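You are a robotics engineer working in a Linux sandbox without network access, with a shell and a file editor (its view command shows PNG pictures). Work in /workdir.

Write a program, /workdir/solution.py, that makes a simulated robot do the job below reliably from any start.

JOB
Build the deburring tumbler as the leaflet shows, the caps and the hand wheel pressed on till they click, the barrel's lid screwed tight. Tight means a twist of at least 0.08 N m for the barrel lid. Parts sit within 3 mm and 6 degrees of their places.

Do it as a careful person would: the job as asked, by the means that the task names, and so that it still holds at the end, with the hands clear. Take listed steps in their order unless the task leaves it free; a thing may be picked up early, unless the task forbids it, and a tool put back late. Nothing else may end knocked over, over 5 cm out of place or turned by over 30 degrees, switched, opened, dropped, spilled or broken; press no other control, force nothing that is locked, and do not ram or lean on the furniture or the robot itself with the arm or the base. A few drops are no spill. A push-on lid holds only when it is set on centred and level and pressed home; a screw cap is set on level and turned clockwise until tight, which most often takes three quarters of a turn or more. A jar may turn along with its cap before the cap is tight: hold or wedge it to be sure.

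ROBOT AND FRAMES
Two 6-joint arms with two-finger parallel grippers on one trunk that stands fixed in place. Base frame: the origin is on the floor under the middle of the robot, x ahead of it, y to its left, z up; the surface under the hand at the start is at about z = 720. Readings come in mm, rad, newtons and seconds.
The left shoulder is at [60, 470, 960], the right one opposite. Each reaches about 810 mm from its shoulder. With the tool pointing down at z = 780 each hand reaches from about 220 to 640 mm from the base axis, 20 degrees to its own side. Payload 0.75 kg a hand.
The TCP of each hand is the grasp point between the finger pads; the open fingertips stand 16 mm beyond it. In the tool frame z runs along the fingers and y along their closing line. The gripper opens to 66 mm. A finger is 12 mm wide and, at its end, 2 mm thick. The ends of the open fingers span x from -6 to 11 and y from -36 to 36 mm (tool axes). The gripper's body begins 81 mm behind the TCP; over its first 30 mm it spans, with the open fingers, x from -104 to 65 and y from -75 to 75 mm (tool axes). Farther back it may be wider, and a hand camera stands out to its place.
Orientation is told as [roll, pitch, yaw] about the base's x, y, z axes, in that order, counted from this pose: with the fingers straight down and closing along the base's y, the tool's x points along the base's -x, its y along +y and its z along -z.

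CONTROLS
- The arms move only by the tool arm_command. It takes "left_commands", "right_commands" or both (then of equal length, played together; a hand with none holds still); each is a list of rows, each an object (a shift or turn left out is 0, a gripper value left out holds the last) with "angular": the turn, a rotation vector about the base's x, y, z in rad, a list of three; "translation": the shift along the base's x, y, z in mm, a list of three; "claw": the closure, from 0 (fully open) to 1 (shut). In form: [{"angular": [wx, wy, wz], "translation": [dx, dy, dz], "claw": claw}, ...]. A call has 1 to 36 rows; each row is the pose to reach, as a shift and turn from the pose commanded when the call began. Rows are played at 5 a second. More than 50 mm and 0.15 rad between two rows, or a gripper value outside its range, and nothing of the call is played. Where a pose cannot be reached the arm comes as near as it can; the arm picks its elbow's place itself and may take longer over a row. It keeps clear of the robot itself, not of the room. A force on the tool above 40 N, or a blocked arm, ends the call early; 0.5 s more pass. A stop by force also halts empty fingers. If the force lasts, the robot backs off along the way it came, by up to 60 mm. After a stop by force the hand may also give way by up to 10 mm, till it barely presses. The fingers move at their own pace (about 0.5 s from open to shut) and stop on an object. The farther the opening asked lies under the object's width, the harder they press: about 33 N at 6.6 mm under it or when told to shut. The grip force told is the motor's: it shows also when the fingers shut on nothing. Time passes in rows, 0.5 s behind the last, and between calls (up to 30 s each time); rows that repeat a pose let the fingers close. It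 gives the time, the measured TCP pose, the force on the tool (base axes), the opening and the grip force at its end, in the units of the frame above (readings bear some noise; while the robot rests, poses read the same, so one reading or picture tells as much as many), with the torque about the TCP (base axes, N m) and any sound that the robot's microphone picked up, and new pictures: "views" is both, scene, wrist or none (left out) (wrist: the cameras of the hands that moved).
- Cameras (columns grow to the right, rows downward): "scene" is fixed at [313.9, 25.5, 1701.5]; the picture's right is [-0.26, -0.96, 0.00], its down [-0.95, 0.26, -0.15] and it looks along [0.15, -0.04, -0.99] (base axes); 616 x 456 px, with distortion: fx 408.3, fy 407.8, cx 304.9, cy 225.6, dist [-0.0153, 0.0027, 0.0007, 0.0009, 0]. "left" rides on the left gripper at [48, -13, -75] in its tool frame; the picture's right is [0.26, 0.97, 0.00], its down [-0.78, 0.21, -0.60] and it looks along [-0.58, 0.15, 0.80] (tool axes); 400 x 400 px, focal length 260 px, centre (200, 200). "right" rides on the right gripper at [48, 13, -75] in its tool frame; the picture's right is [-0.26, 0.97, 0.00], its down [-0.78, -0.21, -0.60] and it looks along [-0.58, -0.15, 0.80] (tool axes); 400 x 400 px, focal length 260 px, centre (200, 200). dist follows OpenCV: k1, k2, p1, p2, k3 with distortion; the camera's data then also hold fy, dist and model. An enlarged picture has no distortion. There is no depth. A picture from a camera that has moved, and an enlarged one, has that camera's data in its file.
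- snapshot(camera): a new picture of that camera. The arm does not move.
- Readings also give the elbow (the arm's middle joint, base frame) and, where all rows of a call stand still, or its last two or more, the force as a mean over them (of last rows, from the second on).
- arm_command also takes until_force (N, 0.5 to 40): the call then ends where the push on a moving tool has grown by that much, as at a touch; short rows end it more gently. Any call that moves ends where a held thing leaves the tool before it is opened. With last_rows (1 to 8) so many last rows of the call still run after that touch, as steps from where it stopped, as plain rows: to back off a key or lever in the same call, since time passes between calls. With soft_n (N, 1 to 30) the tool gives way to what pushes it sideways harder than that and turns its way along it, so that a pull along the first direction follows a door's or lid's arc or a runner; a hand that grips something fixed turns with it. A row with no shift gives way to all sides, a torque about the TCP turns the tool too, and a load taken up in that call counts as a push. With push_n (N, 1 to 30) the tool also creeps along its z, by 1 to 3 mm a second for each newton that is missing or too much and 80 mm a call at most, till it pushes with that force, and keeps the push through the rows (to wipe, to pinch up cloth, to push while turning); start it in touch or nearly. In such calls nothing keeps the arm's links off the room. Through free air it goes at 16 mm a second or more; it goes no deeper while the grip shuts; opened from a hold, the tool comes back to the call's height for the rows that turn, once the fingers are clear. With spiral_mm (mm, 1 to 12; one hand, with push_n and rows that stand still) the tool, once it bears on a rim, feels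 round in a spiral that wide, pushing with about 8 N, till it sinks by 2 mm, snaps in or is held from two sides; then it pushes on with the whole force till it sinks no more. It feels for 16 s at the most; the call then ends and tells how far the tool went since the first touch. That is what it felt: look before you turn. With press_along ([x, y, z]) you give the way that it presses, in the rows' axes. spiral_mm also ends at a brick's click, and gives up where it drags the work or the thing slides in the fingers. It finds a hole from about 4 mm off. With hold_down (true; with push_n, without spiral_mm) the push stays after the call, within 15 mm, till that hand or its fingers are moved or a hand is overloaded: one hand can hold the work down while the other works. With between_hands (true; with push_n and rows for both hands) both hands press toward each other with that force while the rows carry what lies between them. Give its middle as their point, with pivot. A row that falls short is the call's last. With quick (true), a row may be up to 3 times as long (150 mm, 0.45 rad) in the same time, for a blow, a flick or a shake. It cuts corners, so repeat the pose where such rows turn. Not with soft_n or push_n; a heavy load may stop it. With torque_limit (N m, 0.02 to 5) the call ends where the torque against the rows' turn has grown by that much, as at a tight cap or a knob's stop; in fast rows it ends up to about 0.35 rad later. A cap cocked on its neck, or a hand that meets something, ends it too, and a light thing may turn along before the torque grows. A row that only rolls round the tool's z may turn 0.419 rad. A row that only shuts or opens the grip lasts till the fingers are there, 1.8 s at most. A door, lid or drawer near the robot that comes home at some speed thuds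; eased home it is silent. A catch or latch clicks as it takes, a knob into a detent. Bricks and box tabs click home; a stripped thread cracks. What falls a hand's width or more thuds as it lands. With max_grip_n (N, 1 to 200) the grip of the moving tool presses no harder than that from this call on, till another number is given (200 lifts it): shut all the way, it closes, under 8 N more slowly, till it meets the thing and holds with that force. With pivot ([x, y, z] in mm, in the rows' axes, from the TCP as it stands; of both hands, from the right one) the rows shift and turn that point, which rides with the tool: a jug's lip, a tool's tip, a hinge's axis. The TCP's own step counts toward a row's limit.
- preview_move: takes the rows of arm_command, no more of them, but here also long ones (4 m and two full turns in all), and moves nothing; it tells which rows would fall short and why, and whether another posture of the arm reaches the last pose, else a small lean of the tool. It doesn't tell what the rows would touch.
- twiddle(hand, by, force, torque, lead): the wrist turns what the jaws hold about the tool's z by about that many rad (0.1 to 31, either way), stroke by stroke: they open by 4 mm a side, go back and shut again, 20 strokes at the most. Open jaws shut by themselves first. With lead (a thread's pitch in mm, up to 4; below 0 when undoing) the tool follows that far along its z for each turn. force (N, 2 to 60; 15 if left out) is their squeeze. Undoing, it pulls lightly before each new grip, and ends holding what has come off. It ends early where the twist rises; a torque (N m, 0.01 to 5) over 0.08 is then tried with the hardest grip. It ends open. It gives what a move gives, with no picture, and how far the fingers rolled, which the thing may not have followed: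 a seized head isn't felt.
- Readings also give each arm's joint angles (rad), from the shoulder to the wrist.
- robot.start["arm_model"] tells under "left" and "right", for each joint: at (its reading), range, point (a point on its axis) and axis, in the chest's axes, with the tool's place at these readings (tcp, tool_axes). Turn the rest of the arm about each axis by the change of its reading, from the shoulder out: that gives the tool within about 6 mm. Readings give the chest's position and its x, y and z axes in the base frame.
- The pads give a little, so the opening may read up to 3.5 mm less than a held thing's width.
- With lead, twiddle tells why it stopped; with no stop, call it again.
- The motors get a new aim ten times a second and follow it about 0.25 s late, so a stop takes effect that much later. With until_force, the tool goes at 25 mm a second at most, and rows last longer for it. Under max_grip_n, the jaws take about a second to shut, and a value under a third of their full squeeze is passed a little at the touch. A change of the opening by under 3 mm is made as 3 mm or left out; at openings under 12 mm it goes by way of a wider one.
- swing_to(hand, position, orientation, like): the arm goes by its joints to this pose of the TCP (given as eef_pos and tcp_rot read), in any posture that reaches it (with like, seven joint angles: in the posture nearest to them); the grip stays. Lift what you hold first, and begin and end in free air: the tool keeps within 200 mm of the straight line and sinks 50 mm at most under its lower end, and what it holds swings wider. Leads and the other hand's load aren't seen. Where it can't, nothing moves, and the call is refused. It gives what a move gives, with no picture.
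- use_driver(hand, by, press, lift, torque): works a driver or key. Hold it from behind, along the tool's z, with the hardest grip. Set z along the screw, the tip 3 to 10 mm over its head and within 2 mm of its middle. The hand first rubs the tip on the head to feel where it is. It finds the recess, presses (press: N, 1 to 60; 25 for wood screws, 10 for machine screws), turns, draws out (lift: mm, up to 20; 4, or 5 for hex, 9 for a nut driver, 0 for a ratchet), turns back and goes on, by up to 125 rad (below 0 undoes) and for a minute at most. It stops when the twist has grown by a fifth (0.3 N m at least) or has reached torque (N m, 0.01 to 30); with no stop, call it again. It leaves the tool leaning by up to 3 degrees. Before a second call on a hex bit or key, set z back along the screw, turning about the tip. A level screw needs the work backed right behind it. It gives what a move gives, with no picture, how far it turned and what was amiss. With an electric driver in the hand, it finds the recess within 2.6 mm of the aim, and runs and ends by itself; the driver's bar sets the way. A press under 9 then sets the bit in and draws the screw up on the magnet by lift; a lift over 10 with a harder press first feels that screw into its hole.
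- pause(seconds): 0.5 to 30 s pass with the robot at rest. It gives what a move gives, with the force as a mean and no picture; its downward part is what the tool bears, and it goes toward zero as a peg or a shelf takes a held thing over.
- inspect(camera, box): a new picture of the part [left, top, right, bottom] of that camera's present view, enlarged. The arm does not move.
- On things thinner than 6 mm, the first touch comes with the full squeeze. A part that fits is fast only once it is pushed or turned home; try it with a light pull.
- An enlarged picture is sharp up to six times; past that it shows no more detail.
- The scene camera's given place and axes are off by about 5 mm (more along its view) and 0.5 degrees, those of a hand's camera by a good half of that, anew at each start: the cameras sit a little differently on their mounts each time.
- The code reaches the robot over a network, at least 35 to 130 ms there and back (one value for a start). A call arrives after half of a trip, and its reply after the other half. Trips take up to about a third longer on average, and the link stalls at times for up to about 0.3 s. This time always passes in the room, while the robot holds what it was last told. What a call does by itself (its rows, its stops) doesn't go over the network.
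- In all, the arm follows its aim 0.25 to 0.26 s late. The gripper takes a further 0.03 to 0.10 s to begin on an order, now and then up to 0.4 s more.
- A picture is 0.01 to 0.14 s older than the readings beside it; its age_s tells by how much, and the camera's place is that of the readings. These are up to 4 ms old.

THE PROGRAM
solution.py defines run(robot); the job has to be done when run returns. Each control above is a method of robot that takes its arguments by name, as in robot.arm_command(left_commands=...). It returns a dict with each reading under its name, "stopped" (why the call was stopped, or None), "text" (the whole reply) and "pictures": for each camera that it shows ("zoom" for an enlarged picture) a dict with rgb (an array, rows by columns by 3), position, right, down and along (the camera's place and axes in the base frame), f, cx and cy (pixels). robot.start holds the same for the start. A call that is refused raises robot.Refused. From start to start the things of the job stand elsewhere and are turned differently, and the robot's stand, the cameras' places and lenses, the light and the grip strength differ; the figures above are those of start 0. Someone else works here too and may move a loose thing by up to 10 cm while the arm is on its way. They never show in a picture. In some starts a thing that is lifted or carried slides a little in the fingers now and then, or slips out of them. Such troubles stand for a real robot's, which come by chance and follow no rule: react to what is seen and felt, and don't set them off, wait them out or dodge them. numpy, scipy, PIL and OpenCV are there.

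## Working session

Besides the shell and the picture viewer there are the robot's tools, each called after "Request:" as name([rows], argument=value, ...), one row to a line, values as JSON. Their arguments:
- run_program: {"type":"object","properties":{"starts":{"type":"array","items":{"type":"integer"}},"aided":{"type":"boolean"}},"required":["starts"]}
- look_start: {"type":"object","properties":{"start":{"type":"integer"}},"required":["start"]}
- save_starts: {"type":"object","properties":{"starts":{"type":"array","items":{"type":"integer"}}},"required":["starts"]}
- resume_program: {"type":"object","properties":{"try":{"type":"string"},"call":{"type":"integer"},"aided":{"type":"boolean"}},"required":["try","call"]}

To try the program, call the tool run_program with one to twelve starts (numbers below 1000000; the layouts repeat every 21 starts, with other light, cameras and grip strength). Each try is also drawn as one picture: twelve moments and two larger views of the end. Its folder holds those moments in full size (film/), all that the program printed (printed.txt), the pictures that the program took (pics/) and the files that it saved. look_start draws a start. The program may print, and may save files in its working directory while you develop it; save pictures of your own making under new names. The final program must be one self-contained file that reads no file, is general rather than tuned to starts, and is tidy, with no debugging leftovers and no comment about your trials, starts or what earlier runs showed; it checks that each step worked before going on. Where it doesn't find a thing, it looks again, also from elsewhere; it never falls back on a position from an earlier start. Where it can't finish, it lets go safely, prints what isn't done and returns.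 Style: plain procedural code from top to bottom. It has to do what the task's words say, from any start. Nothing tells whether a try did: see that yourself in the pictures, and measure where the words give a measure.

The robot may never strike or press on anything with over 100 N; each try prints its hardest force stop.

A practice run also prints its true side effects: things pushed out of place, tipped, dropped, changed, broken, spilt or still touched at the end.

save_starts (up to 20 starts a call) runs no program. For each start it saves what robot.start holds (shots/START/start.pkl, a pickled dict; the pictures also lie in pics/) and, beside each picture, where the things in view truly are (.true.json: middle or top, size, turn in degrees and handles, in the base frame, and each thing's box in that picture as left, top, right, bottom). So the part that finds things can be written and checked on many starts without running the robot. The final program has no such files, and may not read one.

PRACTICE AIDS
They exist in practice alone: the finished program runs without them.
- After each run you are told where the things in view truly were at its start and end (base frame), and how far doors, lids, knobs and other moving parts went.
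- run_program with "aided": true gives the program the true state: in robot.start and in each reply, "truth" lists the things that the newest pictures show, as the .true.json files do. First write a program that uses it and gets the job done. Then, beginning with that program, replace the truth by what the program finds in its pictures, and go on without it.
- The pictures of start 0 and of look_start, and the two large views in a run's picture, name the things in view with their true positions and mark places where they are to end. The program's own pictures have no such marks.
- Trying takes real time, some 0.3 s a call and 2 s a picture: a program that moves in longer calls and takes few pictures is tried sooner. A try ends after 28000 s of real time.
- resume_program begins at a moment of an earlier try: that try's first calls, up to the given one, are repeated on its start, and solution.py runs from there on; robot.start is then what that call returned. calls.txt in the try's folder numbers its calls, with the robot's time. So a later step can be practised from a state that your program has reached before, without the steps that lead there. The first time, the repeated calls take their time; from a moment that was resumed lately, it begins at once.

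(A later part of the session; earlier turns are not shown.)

```bash
cd /workdir && wc -l src/* dev/* exp/* tools/* && cat src/a_math.py src/b_shapes.py
```

```text
     86 src/a_math.py
    135 src/b_shapes.py
    219 src/c_vision.py
     82 src/d_arms.py
    199 src/e_world.py
    126 src/f_motion.py
    103 src/g_room.py
     75 src/h_handling.py
      0 dev/__pycache__
     70 dev/dev.py
     24 dev/kin.py
     39 dev/lib0.py
     18 dev/load.py
      7 dev/pics.py
     21 dev/rec.py
     39 dev/vis0.py
     49 exp/e1.py
     29 exp/e2.py
     32 exp/e3.py
     36 tools/basefit.py
      5 tools/build.py
     35 tools/calib0.py
     25 tools/calib1.py
     18 tools/colstat.py
     41 tools/dims.py
     34 tools/fing.py
     60 tools/fing2.py
      9 tools/hand.py
     32 tools/lay.py
     16 tools/mont.py
      6 tools/rect.py
     14 tools/rect2.py
     16 tools/sys2.py
     26 tools/sys3.py
     39 tools/sys4.py
     17 tools/sys5.py
     21 tools/sys6.py
     20 tools/sys7.py
     20 tools/sysid.py
      9 tools/t1.py
   1852 totalwc: dev/__pycache__: Is a directory
```

```bash
cd /workdir && cat src/c_vision.py src/d_arms.py
```

```text
# ---------------------------------------------------------------- pictures

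WOOD = np.array([1.26, 1.0, 0.69])
BLURS = (1.0, 2.0, 4.0)


def make_view(picture, camera, place=None):
    """A picture with the pose of its camera; the colour cast is taken out."""
    image = picture["rgb"].astype(np.float32)
    focal, centre = float(picture["f"]), np.array([picture["cx"], picture["cy"]], float)
    if picture.get("dist") is not None:
        lens = np.array([[focal, 0, centre[0]], [0, picture.get("fy", focal), centre[1]], [0, 0, 1]])
        plain = np.array([[focal, 0, centre[0]], [0, focal, centre[1]], [0, 0, 1]])
        image = cv2.undistort(image, lens, np.array(picture["dist"], float), None, plain)
    if place is None:
        axes = np.c_[picture["right"], picture["down"], picture["along"]]
        place = pose(picture["position"], Rotation.from_matrix(axes).as_matrix())
    return SimpleNamespace(image=image * S.balance[camera], focal=focal, centre=centre, place=place,
                           camera=camera, maps={})


def project(view, points):
    local = apply(inverse(view.place), points)
    return local[..., :2] / np.maximum(local[..., 2:], 1.0) * view.focal + view.centre


def rays(view, pixels):
    pixels = np.asarray(pixels, float)
    local = np.concatenate([(pixels - view.centre) / view.focal, np.ones(pixels.shape[:-1] + (1,))], -1)
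    return local @ view.place[:3, :3].T


def on_level(view, pixels, height):
    along = rays(view, pixels)
    return view.place[:3, 3] + along * (height - view.place[2, 3]) / along[..., 2:]


def in_frame(view, pixels, margin=4):
    size = np.array(view.image.shape[1::-1])
    return np.all((pixels > margin) & (pixels < size - 1 - margin), axis=-1)


def lookup(image, pixels):
    grid = pixels.reshape(pixels.shape[0], -1, 2).astype(np.float32)
    values = cv2.remap(image, grid, None, cv2.INTER_LINEAR, borderMode=cv2.BORDER_CONSTANT)
    return values.reshape(pixels.shape[:-1] + image.shape[2:])


def ramp(value, low, high):
    return np.clip((value - low) / (high - low), 0, 1)


def likeness(view, tint):
    """How much each pixel has the colour of a part, from 0 to 1."""
    if tint not in view.maps:
        r, g, b = cv2.split(cv2.GaussianBlur(view.image, (0, 0), 1.0) + 4)
        if tint == "blue":
            result = ramp((b - r) / (b + r), 0.04, 0.16)
        elif tint == "orange":
            result = ramp((r - g) / (r + g), 0.17, 0.26) * ramp((r - b) / (r + b), 0.25, 0.38)
        elif tint == "red":
            result = ramp((r - g) / (r + g), 0.16, 0.26) * ramp((g - b) / (g + b), 0.2, 0.1)
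        elif tint == "yellow":
            result = ramp((g - b) / (g + b), 0.3, 0.42) * ramp((r - g) / (r + g), 0.19, 0.14)
        elif tint == "black":
            result = ramp(np.maximum(r, g) / np.percentile(r, 80), 0.62, 0.42) * ramp(abs(b - r) / (b + r), 0.32, 0.22)
        elif tint == "pale":
            result = ramp((r - b) / (r + b), 0.22, 0.13) * ramp((b - r) / (b + r), 0.2, 0.1) \
                * ramp(g / np.percentile(g, 70), 0.35, 0.6)
        else:
            result = np.ones_like(r)
        view.maps[tint] = result.astype(np.float32)
    return view.maps[tint]


def edge_map(view, blur):
    """Strength and direction of the edges at one scale, as a vector of twice the edge's angle."""
    if blur not in view.maps:
        smooth = cv2.GaussianBlur(view.image, (0, 0), blur)
        level = cv2.GaussianBlur(view.image.mean(2), (0, 0), 3 + blur) + 25
        gx = cv2.Sobel(smooth, cv2.CV_32F, 1, 0) / level[..., None] * (blur + 0.6) / 8
        gy = cv2.Sobel(smooth, cv2.CV_32F, 0, 1) / level[..., None] * (blur + 0.6) / 8
        xx, xy, yy = (gx * gx).sum(2), (gx * gy).sum(2), (gy * gy).sum(2)
        total = xx + yy
        scale = 1 / (np.sqrt(total) + 1e-6) / (np.sqrt(total) + 0.12)
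        view.maps[blur] = np.dstack([(xx - yy) * scale, 2 * xy * scale]).astype(np.float32)
    return view.maps[blur]


# ---------------------------------------------------------------- matching a shape to a picture

def hidden(eye, points, blockers, margin):
    """Which points lie behind one of the (shape, pose) pairs."""
    result = np.zeros(len(points), bool)
    for shape, place in blockers:
        back = inverse(place)
        start, ends = apply(back, eye), apply(back, points)
        for planes in shape.solids:
            a = planes[:, :3] @ start + planes[:, 3] - margin
            b = ends @ planes[:, :3].T + planes[:, 3] - margin
            cut = a / np.where(abs(a - b) < 1e-9, 1e-9, a - b)
            enter = np.where((a > 0) & (b <= 0), cut, 0).max(1)
            leave = np.where((a <= 0) & (b > 0), cut, 1).min(1)
            result |= (enter < leave) & ~((a > 0) & (b > 0)).any(1)
    return result


def visible_edges(view, shape, place, blockers, margin=4):
    """Points on the edges in sight: position, tangent, way into the part (base axes) and weight."""
    eye = apply(inverse(place), view.place[:3, 3])
    rows = [shape.edges]
    for radius, low, high, weight in shape.tubes:
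        spread = np.arccos(min(1.0, radius / max(np.hypot(eye[0], eye[1]), 1e-6)))
        for side in (-1, 1):
            angle = heading(eye) + side * spread
            out = np.array([np.cos(angle), np.sin(angle), 0])
            rows.append(line(out * radius + low * Z, out * radius + high * Z, unit(eye), out, weight))
    rows = np.vstack(rows)
    to_eye = unit(eye - rows[:, :3])
    first, second = (rows[:, 6:9] * to_eye).sum(1), (rows[:, 9:12] * to_eye).sum(1)
    inward = -np.where((first < second)[:, None], rows[:, 6:9], rows[:, 9:12])
    weight = rows[:, 12] * np.where(np.minimum(first, second) > 0.05, shape.crease, 1.0)
    weight = weight * np.linalg.norm(np.cross(rows[:, 3:6], to_eye), axis=1)
    points = apply(place, rows[:, :3])
    keep = (np.maximum(first, second) > 0.08) & (weight > 0.05) & in_frame(view, project(view, points), margin)
    keep &= (points - view.place[:3, 3]) @ view.place[:3, 2] > 20
    keep[keep] = ~hidden(view.place[:3, 3], points[keep], [(shape, place)], -0.35)
    keep[keep] = ~hidden(view.place[:3, 3], points[keep], blockers, 0.6)
    rotation = place[:3, :3].T
    return points[keep], rows[keep, 3:6] @ rotation, inward[keep] @ rotation, weight[keep]


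def edge_geometry(view, points, tangents, inward, pivot):
    """Pixels, outward normals, pixels per mm, and how the pixels move with a step about the pivot."""
    local = apply(inverse(view.place), points)
    scale = view.focal / local[:, 2]
    axes = view.place[:3, :3].T
    slope = (axes[None, :2] - (local[:, :2] / local[:, 2:])[:, :, None] * axes[2]) * scale[:, None, None]
    normals = unit(np.einsum("nij,nj->ni", slope, tangents))[:, ::-1] * [1, -1]
    normals *= np.where(np.einsum("ni,nij,nj->n", normals, slope, inward) > 0, -1, 1)[:, None]
    motion = np.concatenate([slope, np.cross((points - pivot)[:, None], slope)], axis=2)
    return local[:, :2] * scale[:, None] + view.centre, normals, scale, motion


def search(view, shape, place, covariance, blockers):
    """The likeliest step of the shape, from many trial steps drawn from its uncertainty."""
    points, tangents, inward, weight = visible_edges(view, shape, place, blockers, margin=-10)
    if len(points) < 8:
        return np.zeros(6)
    some = slice(None, None, len(points) // 140 + 1)
    pixels, normals, _, motion = edge_geometry(view, points[some], tangents[some], inward[some], place[:3, 3])
    weight = weight[some] / weight[some].sum()
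    values, vectors = np.linalg.eigh(covariance)
    root = vectors * np.sqrt(np.maximum(values, 0))
    _, spread, ways = np.linalg.svd(np.einsum("ni,nij->nj", normals, motion) @ root * np.sqrt(weight)[:, None],
                                    full_matrices=False)
    if spread[0] < 0.7:
        return np.zeros(6)
    root = root @ ways.T
    motion = (motion @ root).reshape(-1, 6).T
    doubled = np.c_[normals[:, 0] ** 2 - normals[:, 1] ** 2, 2 * normals[:, 0] * normals[:, 1]]
    random = np.random.default_rng(0)
    trials = random.normal(size=(int(np.clip(60 * spread[0] ** 1.5, 300, 4000)), 6)) * 1.25
    trials[0] = 0
    levels = [blur for blur in BLURS[::-1] if blur < max(spread[0] / 1.5, 1.5)]
    for blur, jitter in [(b, j) for b in levels for j in (1.2, 0.6)] + [(BLURS[0], 0)]:
        moved = pixels + (trials @ motion).reshape(len(trials), -1, 2)
        fit = np.maximum((lookup(edge_map(view, blur), moved) * doubled).sum(2), 0)
        if shape.tint:
            fit = (fit + 0.15) * (0.35 + 0.65 * lookup(likeness(view, shape.tint), moved - normals * (1.5 + blur)))
        score = fit @ weight - 0.006 * (trials ** 2).sum(1)
        best = trials[np.argsort(-score)[:25]]
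        reach = np.minimum(jitter * blur / np.maximum(spread, 1e-6), 0.6)
        trials = np.vstack([best, np.repeat(best, 24, axis=0) + random.normal(size=(600, 6)) * reach * 0.7])
    return root @ best[0]


def match(view, shape, place, covariance, blockers=()):
    """Fits a shape's edges.  Gives the step from place, the evidence as a matrix, and the share of edges found."""
    step = search(view, shape, place, covariance, blockers)
    prior = np.linalg.inv(covariance)
    smooth = cv2.GaussianBlur(view.image, (0, 0), 0.7)
    evidence, share, length = np.zeros((6, 6)), 0.0, 0.0
    for window in (2.0, 1.5, 1.2, 1.0):
        now = nudged(place, step)
        points, tangents, inward, weight = visible_edges(view, shape, now, blockers)
        if len(points) < 8:
            return np.zeros(6), np.zeros((6, 6)), 0.0, 0.0
        pixels, normals, scale, motion = edge_geometry(view, points, tangents, inward, now[:3, 3])
        motion = np.einsum("ni,nij->nj", normals, motion)
        offsets = np.arange(-8, 8.1, 0.5)
        across = pixels[:, None] + normals[:, None] * offsets[:, None]
        sideways = (normals[:, ::-1] * [1, -1])[:, None]
        profile = sum(lookup(smooth, across + sideways * k) for k in (-2, -1, 0, 1, 2)) / 5
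        slope = np.linalg.norm(profile[:, 2:] - profile[:, :-2], axis=2)
        slope *= in_frame(view, across, 1)[:, 2:] & in_frame(view, across, 1)[:, :-2]
        slope /= profile[:, 12:21].mean((1, 2))[:, None] + 25
        slope = np.maximum(slope - np.percentile(slope, 30, axis=1)[:, None], 0)
        offsets = offsets[1:-1]
        width = window * np.hypot(0.9, 0.22 * scale)[:, None]
        peak = (slope * np.exp(-0.5 * (offsets / width) ** 2)).argmax(1)
        found = offsets[peak]
        for _ in range(3):
            near = slope ** 2 * np.exp(-0.5 * ((offsets - found[:, None]) / 1.3) ** 2) + 1e-12
            found = (near * offsets).sum(1) / near.sum(1)
        strength = slope[np.arange(len(peak)), peak]
        sure = strength ** 2 / (strength ** 2 + 0.025 ** 2)
        noise = np.hypot(0.35, 0.13 * scale)
        change = np.zeros(6)
        for _ in range(4):
            miss = (found - motion @ change) / noise
            trust = weight * sure / (1 + (miss / (1.2 * window)) ** 2) ** 2 / noise ** 2 * STEP / 12
            evidence = motion.T @ (motion * trust[:, None])
            change = np.linalg.solve(evidence + prior, motion.T @ (trust * found) - prior @ step)
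        step = difference(nudged(now, change), place)
        share = float((weight * sure * (abs(miss) < 2.5)).sum() / weight.sum())
        length = float(weight.sum() * STEP)
    return step, evidence, share, length


# ---------------------------------------------------------------- the arms' geometry

JOINTS = [0, 1, 3, 4, 5, 6]
FLIP = np.diag([-1.0, 1.0, -1.0])


def chain(arm, joints):
    """The tool's pose, and each joint's axis and a point on it."""
    motion, axes, points = np.eye(4), np.empty((6, 3)), np.empty((6, 3))
    for i in range(6):
        axes[i], points[i] = motion[:3, :3] @ arm.axes[i], apply(motion, arm.points[i])
        rotation = turn(arm.axes[i] * joints[i])
        motion = motion @ pose(arm.points[i] - rotation @ arm.points[i], rotation)
    return motion @ arm.tool, axes, points


def forward(arm, joints):
    return chain(arm, joints)[0]


def jacobian(arm, joints, pivot=None):
    tool, axes, points = chain(arm, joints)
    return np.vstack([np.cross(axes, (tool[:3, 3] if pivot is None else pivot) - points).T, axes.T])


def make_arm(model, chest):
    at = np.array(model["at"])[JOINTS]
    axes = Rotation.from_matrix(np.array(model["tool_axes"]).T).as_matrix()
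    arm = SimpleNamespace(axes=unit(np.array(model["axis"])[JOINTS]) @ chest[:3, :3].T,
                          points=apply(chest, np.array(model["point"])[JOINTS]), tool=chest @ pose(model["tcp"], axes),
                          limits=np.array(model["range"])[JOINTS], joints=at, offsets=np.zeros(6),
                          aim=at, in_step=False)
    arm.tool, arm.axes, arm.points = chain(arm, -at)
    arm.shoulder = arm.points[1]
    arm.upper, arm.lower = arm.points[2] - arm.points[1], arm.points[4] - arm.points[2]
    arm.wrist = apply(inverse(arm.tool), arm.points[4])
    return arm


def refine(arm, target, joints):
    """The joints near the given ones that bring the tool to the target."""
    for _ in range(8):
        slope = jacobian(arm, joints) * np.array([1, 1, 1, 200, 200, 200])[:, None]
        miss = difference(target, forward(arm, joints)) * [1, 1, 1, 200, 200, 200]
        if abs(miss).max() < 0.01:
            break
        joints = joints + np.linalg.solve(slope.T @ slope + 4 * np.eye(6), slope.T @ miss)
    return joints


def posture(arm, target, near=np.zeros(6), reach=598.0):
    """Joints that bring the tool to the target with the elbow up, or None."""
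    way = apply(target, arm.wrist) - arm.shoulder
    span, flat, upper, lower = norm(way), norm(way[:2]), norm(arm.upper), norm(arm.lower)
    if not 200 < span < reach:
        return None
    rise = np.arctan2(way[2], flat) + np.arccos((upper ** 2 + span ** 2 - lower ** 2) / (2 * upper * span))
    fall = np.arctan2(way[2] - upper * np.sin(rise), flat - upper * np.cos(rise))
    ahead = np.cross(arm.axes[1], Z)
    second = np.arctan2(arm.upper[2], arm.upper @ ahead) - rise
    third = wrap(np.arctan2(arm.lower[2], arm.lower @ ahead) - fall - second)
    joints = np.array([wrap(heading(way) - heading(ahead)) * arm.axes[0, 2], second, third, 0, 0, 0])
    tool, axes, _ = chain(arm, joints)
    frame = np.c_[axes[3], axes[4], np.cross(axes[3], axes[4])]
    m = frame.T @ target[:3, :3] @ tool[:3, :3].T @ frame
    roll, bend, spin = np.arctan2(m[1, 0], -m[2, 0]), np.arccos(np.clip(m[0, 0], -1, 1)), np.arctan2(m[0, 1], m[0, 2])
    if abs(wrap(roll - near[3])) > np.pi / 2:
        roll, bend, spin = wrap(roll + np.pi), -bend, wrap(spin + np.pi)
    joints[3:] = roll, bend, spin
    if np.any(joints < arm.limits[:, 0] + 0.05) or np.any(joints > arm.limits[:, 1] - 0.05):
        return None
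    return joints


def aimed(azimuth, tilt, spin=0.0):
    """The tool's axes: fingers down, swung outward by tilt, facing along azimuth, spun about the fingers."""
    return turn(Z * azimuth) @ turn(-Y * tilt) @ FLIP @ turn(Z * spin)


def bearing(hand, point):
    return heading(point - S.arms[hand].shoulder)
```

```bash
cd /workdir && cat src/e_world.py src/f_motion.py
```

```text
# ---------------------------------------------------------------- what is where
# Each thing has a pose relative to its parent: the table, the base, or a hand.  One Kalman filter holds
# the errors of all these poses (in each thing's own axes) and the offsets of the arms' joints.

def spread(shift, angle):
    return np.r_[np.broadcast_to(shift, 3), np.broadcast_to(angle, 3) * DEG]


def new_slot(sigma):
    start = len(S.covariance)
    S.covariance = np.pad(S.covariance, (0, 6))
    S.covariance[start:, start:] = np.diag(np.square(sigma))
    return slice(start, start + 6)


def settle(name, parent, local, sigma, shape=None):
    """Takes a thing to be at this pose in its parent, whatever was known before."""
    if name not in S.things:
        S.things[name] = SimpleNamespace(slot=new_slot(sigma), shape=shape)
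    thing = S.things[name]
    thing.parent, thing.local = parent, local
    S.covariance[thing.slot], S.covariance[:, thing.slot] = 0, 0
    loosen(name, sigma)


def loosen(name, sigma):
    slot = S.things[name].slot
    S.covariance[slot, slot] += np.diag(np.square(sigma))


def place(name):
    if name is None:
        return np.eye(4)
    if name in HANDS:
        return forward(S.arms[name], S.arms[name].joints + S.arms[name].offsets) @ S.things[name].local
    return place(S.things[name].parent) @ S.things[name].local


def middle(name):
    return apply(place(name), S.things[name].shape.middle)


def lever(frame, pivot):
    """Takes a step in a frame's own axes to a step about the pivot, in base axes."""
    rotation = frame[:3, :3]
    return np.block([[rotation, np.cross(rotation.T, pivot - frame[:3, 3]).T], [np.zeros((3, 3)), rotation]])


def sensitivity(name, pivot):
    """How a thing moves with each of the filter's unknowns."""
    result = np.zeros((6, len(S.covariance)))
    while name is not None:
        result[:, S.things[name].slot] = lever(place(name), pivot)
        if name in HANDS:
            arm = S.arms[name]
            result[:, arm.slot] = jacobian(arm, arm.joints + arm.offsets, pivot)
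        name = S.things[name].parent
    return result


def relative(name, other):
    pivot = place(name)[:3, 3]
    return sensitivity(name, pivot) - sensitivity(other, pivot)


def doubt(name, other):
    """The covariance of one thing's pose as seen from another."""
    slope = relative(name, other)
    return slope @ S.covariance @ slope.T


def learn(slope, evidence, pull):
    """Takes in a measurement of slope @ unknowns, given as an information matrix and vector."""
    cross = S.covariance @ slope.T
    gain = cross @ np.linalg.inv(np.eye(len(slope)) + evidence @ slope @ cross)
    change = gain @ pull
    S.covariance = S.covariance - gain @ evidence @ cross.T
    S.covariance = (S.covariance + S.covariance.T) / 2
    for thing in S.things.values():
        step = change[thing.slot]
        thing.local = thing.local @ pose(step[:3], turn(step[3:]))
    for arm in S.arms.values():
        arm.offsets = arm.offsets + change[arm.slot]


def rewrite(name, rows):
    """Makes a thing's errors the given combination of the present unknowns."""
    change = np.eye(len(S.covariance))
    change[S.things[name].slot] = rows
    S.covariance = change @ S.covariance @ change.T


def adopt(name, parent):
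    """From now on the thing moves with this parent."""
    now, thing = place(name), S.things[name]
    rewrite(name, np.linalg.solve(lever(now, now[:3, 3]), relative(name, parent)))
    thing.parent, thing.local = parent, inverse(place(parent)) @ now


def relabel(name, change):
    """Gives a thing other axes, as its symmetry allows."""
    thing = S.things[name]
    rows = np.zeros((6, len(S.covariance)))
    rows[:, thing.slot] = np.linalg.inv(lever(change, np.zeros(3)))
    rewrite(name, rows)
    thing.local = thing.local @ change


def take_readings(reply):
    S.readings.update({key: value for key, value in reply.items() if key != "pictures"})
    for hand in HANDS:
        if hand + "_eef_pos" not in reply:
            continue
        arm, thing = S.arms[hand], S.things[hand]
        told = pose(reply[hand + "_eef_pos"], Rotation.from_euler("xyz", reply[hand + "_tcp_rot"]).as_matrix() @ FLIP)
        joints = refine(arm, told, np.array(reply[hand + "_joint angles"])[JOINTS])
        kept = np.exp(-norm(joints - arm.joints) / 0.6)
        arm.joints, arm.told = joints, told
        rewrite(hand, np.eye(len(S.covariance))[thing.slot] * kept)
        loosen(hand, FLEX * np.sqrt(1 - kept ** 2))
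        thing.local = nudged(np.eye(4), difference(thing.local, np.eye(4)) * kept)
        if reply[hand + "_grip_width"] != arm.width:
            arm.width = reply[hand + "_grip_width"]
            S.things[hand + " fingers"].shape = finger_shape(arm.width)
    return reply


FLEX = spread(0.7, 0.25)


def set_up(robot):
    start = robot.start
    S.robot, S.readings, S.things, S.arms, S.covariance = robot, {}, {}, {}, np.zeros((0, 0))
    S.balance = {camera: np.ones(3, np.float32) for camera in HANDS + ("scene",)}
    S.lenses = {camera: make_view(picture, camera) for camera, picture in start["pictures"].items()}
    chest = pose(start["chest position"], Rotation.from_matrix(np.array(start["chest axes"]).T).as_matrix())
    for hand in HANDS:
        arm = S.arms[hand] = make_arm(start["arm_model"][hand], chest)
        arm.slot, arm.width = new_slot(np.array([1.2, 1.5, 1.5, 2.8, 2.8, 2.8]) * DEG), None
        settle(hand, None, np.eye(4), FLEX, HAND)
        settle(hand + " fingers", hand, np.eye(4), np.zeros(6))
    take_readings(start)
    for hand in HANDS:
        settle(hand + " camera", hand, inverse(S.arms[hand].told) @ S.lenses[hand].place, spread(3.0, 0.3))
    settle("scene camera", None, S.lenses["scene"].place, spread([5, 5, 10], 0.5))
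    settle("table", None, pose([0, 0, TABLE]), spread([0, 0, 2], 0))


TABLE = 720.0


# ---------------------------------------------------------------- looking

def snapshot(camera):
    return make_view(take_readings(S.robot.snapshot(camera=camera))["pictures"][camera], camera)


def close_up(camera, points, border=8.0):
    """An enlarged picture that holds the points, with a border in mm."""
    lens = S.lenses[camera]
    lens.place = place(camera + " camera")
    pixels = project(lens, points)
    size = np.array(lens.image.shape[1::-1], float)
    extent = np.ptp(pixels, axis=0) + 2 * border * lens.focal / norm(np.mean(points, 0) - lens.place[:3, 3])
    box = size * np.clip((extent / size).max(), 1 / 6, 1)
    low = np.clip((pixels.min(0) + pixels.max(0) - box) / 2, 0, size - box)
    reply = S.robot.inspect(camera=camera, box=[int(value) for value in np.r_[low, low + box]])
    return make_view(reply["pictures"]["zoom"], camera)


def in_the_way(view, name):
    """The other things that may hide part of this one."""
    eye, target, own = view.place[:3, 3], middle(name), S.things[name].shape.radius
    result = []
    for other, thing in S.things.items():
        if thing.shape and other not in (name, view.camera):
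            along = np.clip((middle(other) - eye) @ unit(target - eye), 0, norm(target - eye))
            if norm(middle(other) - eye - along * unit(target - eye)) < own + thing.shape.radius:
                result.append((thing.shape, place(other)))
    return result


def observe(view, name, least=0.4):
    """Fits a thing in a picture and learns from it.  Gives the share of its edges found, None if out of sight."""
    view.place = place(view.camera + " camera")
    slope = relative(name, view.camera + " camera")
    shape, ray = S.things[name].shape, middle(name) - view.place[:3, 3]
    errors = np.hstack([np.diag(spread(0.08, 0.06 + 3 / shape.radius)), np.r_[ray * 0.12 / shape.radius, 0, 0, 0][:, None]])
    errors = lever(pose(middle(name)), place(name)[:3, 3]) @ errors
    floor = errors @ errors.T
    prior = slope @ S.covariance @ slope.T + floor
    step, evidence, share, length = match(view, shape, place(name), prior, in_the_way(view, name))
    if length < 15:
        return None
    if share >= least:
        soften = np.linalg.inv(np.eye(6) + evidence @ floor)
        learn(slope, soften @ evidence, soften @ (evidence + np.linalg.inv(prior)) @ step)
    return share

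# ---------------------------------------------------------------- moving
# A joint moves only when its aim leads it by its friction's worth, so each aim is set ahead by that much.

def slack(joints):
    """The middle and the half width of the range of leads under which each joint stands still."""
    load = np.sin(joints[1] + 0.2)
    high = np.array([2.4, -2 - 3.6 * load, 1 - 3.7 * load, 3, 1 + 6 * load, 3]) * 1e-3
    low = np.array([-2.4, -18 - 25.5 * load, -12 - 8 * load, -2.5, -5, -3]) * 1e-3
    return (high + low) / 2, (high - low) / 2


def joints_for(hand, target, near=None):
    """The readings at which the hand truly is at the target."""
    arm = S.arms[hand]
    flange = target @ inverse(S.things[hand].local)
    joints = posture(arm, flange, arm.joints if near is None else near, 602.0)
    if joints is None:
        raise Trouble(f"the {hand} arm cannot reach {np.round(target[:3, 3])}")
    return refine(arm, flange, joints) - arm.offsets


def command(aims, claw=None, **options):
    """Plays a list of joint aims for each hand that is given."""
    for hand, path in aims.items():
        start = forward(S.arms[hand], S.arms[hand].aim)
        steps = [difference(forward(S.arms[hand], joints), start) for joints in path]
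        options[hand + "_commands"] = [dict(translation=step[:3].tolist(), angular=step[3:].tolist(),
                                            **({} if claw is None else {"claw": claw})) for step in steps]
    reply = take_readings(S.robot.arm_command(**options))
    for hand, path in aims.items():
        arm = S.arms[hand]
        arm.aim = path[-1]
        if reply["stopped"] or "push_n" in options:
            arm.aim, arm.in_step = arm.joints + slack(arm.joints)[0], False
    return reply


def take_aim(hand):
    """Makes the commanded pose known again, in free air."""
    arm = S.arms[hand]
    if not arm.in_step:
        arm.aim = arm.joints + slack(arm.joints)[0]
        aim = forward(arm, arm.aim)
        take_readings(S.robot.swing_to(hand=hand, position=aim[:3, 3].tolist(), like=S.readings[hand + "_joint angles"],
                                       orientation=Rotation.from_matrix(aim[:3, :3] @ FLIP).as_euler("xyz").tolist()))
        arm.in_step = True


def lead(hand, path):
    """The aims under which the joints follow a path."""
    arm = S.arms[hand]
    centre, band = slack(arm.joints)
    share, last, aims = np.clip((arm.aim - arm.joints - centre) / band, -1, 1), arm.joints, []
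    for joints in path:
        centre, band = slack(joints)
        share = np.clip(share + (joints - last) / 0.0012, -1, 1)
        aims.append(joints + centre + share * band)
        last = joints
    return aims


def paced(hand, path, pace):
    """Points along a joint path, one for each row, that start and stop gently."""
    arm = S.arms[hand]
    path = np.vstack([arm.joints, path])
    poses = [forward(arm, joints) for joints in path]
    steps = np.array([difference(b, a) for a, b in zip(poses, poses[1:])])
    rows = np.r_[0, np.cumsum(np.max([np.linalg.norm(steps[:, :3], axis=1) / pace,
                                      np.linalg.norm(steps[:, 3:], axis=1) / min(0.1, pace / 150),
                                      abs(np.diff(path, axis=0)).max(1) / 0.15], axis=0) + 1e-6)]
    count = int(np.ceil(rows[-1])) + 2
    speed = np.minimum(1.0, np.minimum(np.arange(count) + 1, count - np.arange(count)) / 3)
    marks = np.cumsum(speed) / speed.sum() * rows[-1]
    return np.array([np.interp(marks, rows, column) for column in path.T]).T


def follow(hand, path, pace=30.0, claw=None):
    """Moves along a joint path, at about pace mm a row."""
    aims = lead(hand, paced(hand, path, pace))
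    for part in np.array_split(aims, (len(aims) + 35) // 36):
        reply = command({hand: part}, claw)
        if reply["stopped"]:
            raise Trouble(f"the {hand} arm was stopped: {reply['stopped']}")


def straight(hand, start, end, near):
    """A joint path that takes the tool along a line."""
    step = difference(end, start)
    count = int(max(norm(step[:3]) / 20, norm(step[3:]) / 0.08)) + 1
    path = []
    for share in np.arange(1, count + 1) / count:
        near = joints_for(hand, nudged(start, step * share), near)
        path.append(near)
    return path


def move(hand, target, pace=15.0, claw=None):
    follow(hand, straight(hand, place(hand), target, S.arms[hand].joints), pace, claw)


def trim(hand, target, tolerance=(1.0, 1.0, 1.5), tries=5):
    """Corrects the hand's pose in small steps, each time moving only the joints that are off."""
    arm = S.arms[hand]
    extra = np.zeros(6)
    for _ in range(tries):
        miss = difference(target, place(hand))
        if np.all(abs(miss[:3]) < tolerance) and norm(miss[3:]) < 0.7 * DEG:
            return
        before, (centre, band) = arm.joints, slack(arm.joints)
        slope = jacobian(arm, arm.joints) / np.r_[np.broadcast_to(tolerance, 3), [0.6 * DEG] * 3][:, None]
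        wanted, chosen = miss / np.r_[np.broadcast_to(tolerance, 3), [0.6 * DEG] * 3], np.ones(6, bool)
        for _ in range(6):
            step = np.zeros(6)
            step[chosen] = np.linalg.solve(slope[:, chosen].T @ slope[:, chosen] + 400 * np.eye(chosen.sum()),
                                           slope[:, chosen].T @ wanted)
            least = np.where(chosen, abs(step), 1).argmin()
            if abs(step[least]) > 0.002 or chosen.sum() == 1:
                break
            chosen[least] = False
        command({hand: [before + step + centre + np.sign(step) * (band + extra)]})
        extra = np.where(chosen & (abs(arm.joints - before) < 0.3 * abs(step)), extra + 0.002, 0)


def set_claw(hand, width, **options):
    return command({hand: [S.arms[hand].aim]}, float(np.clip(1 - width / 66, 0, 1)), **options)
```

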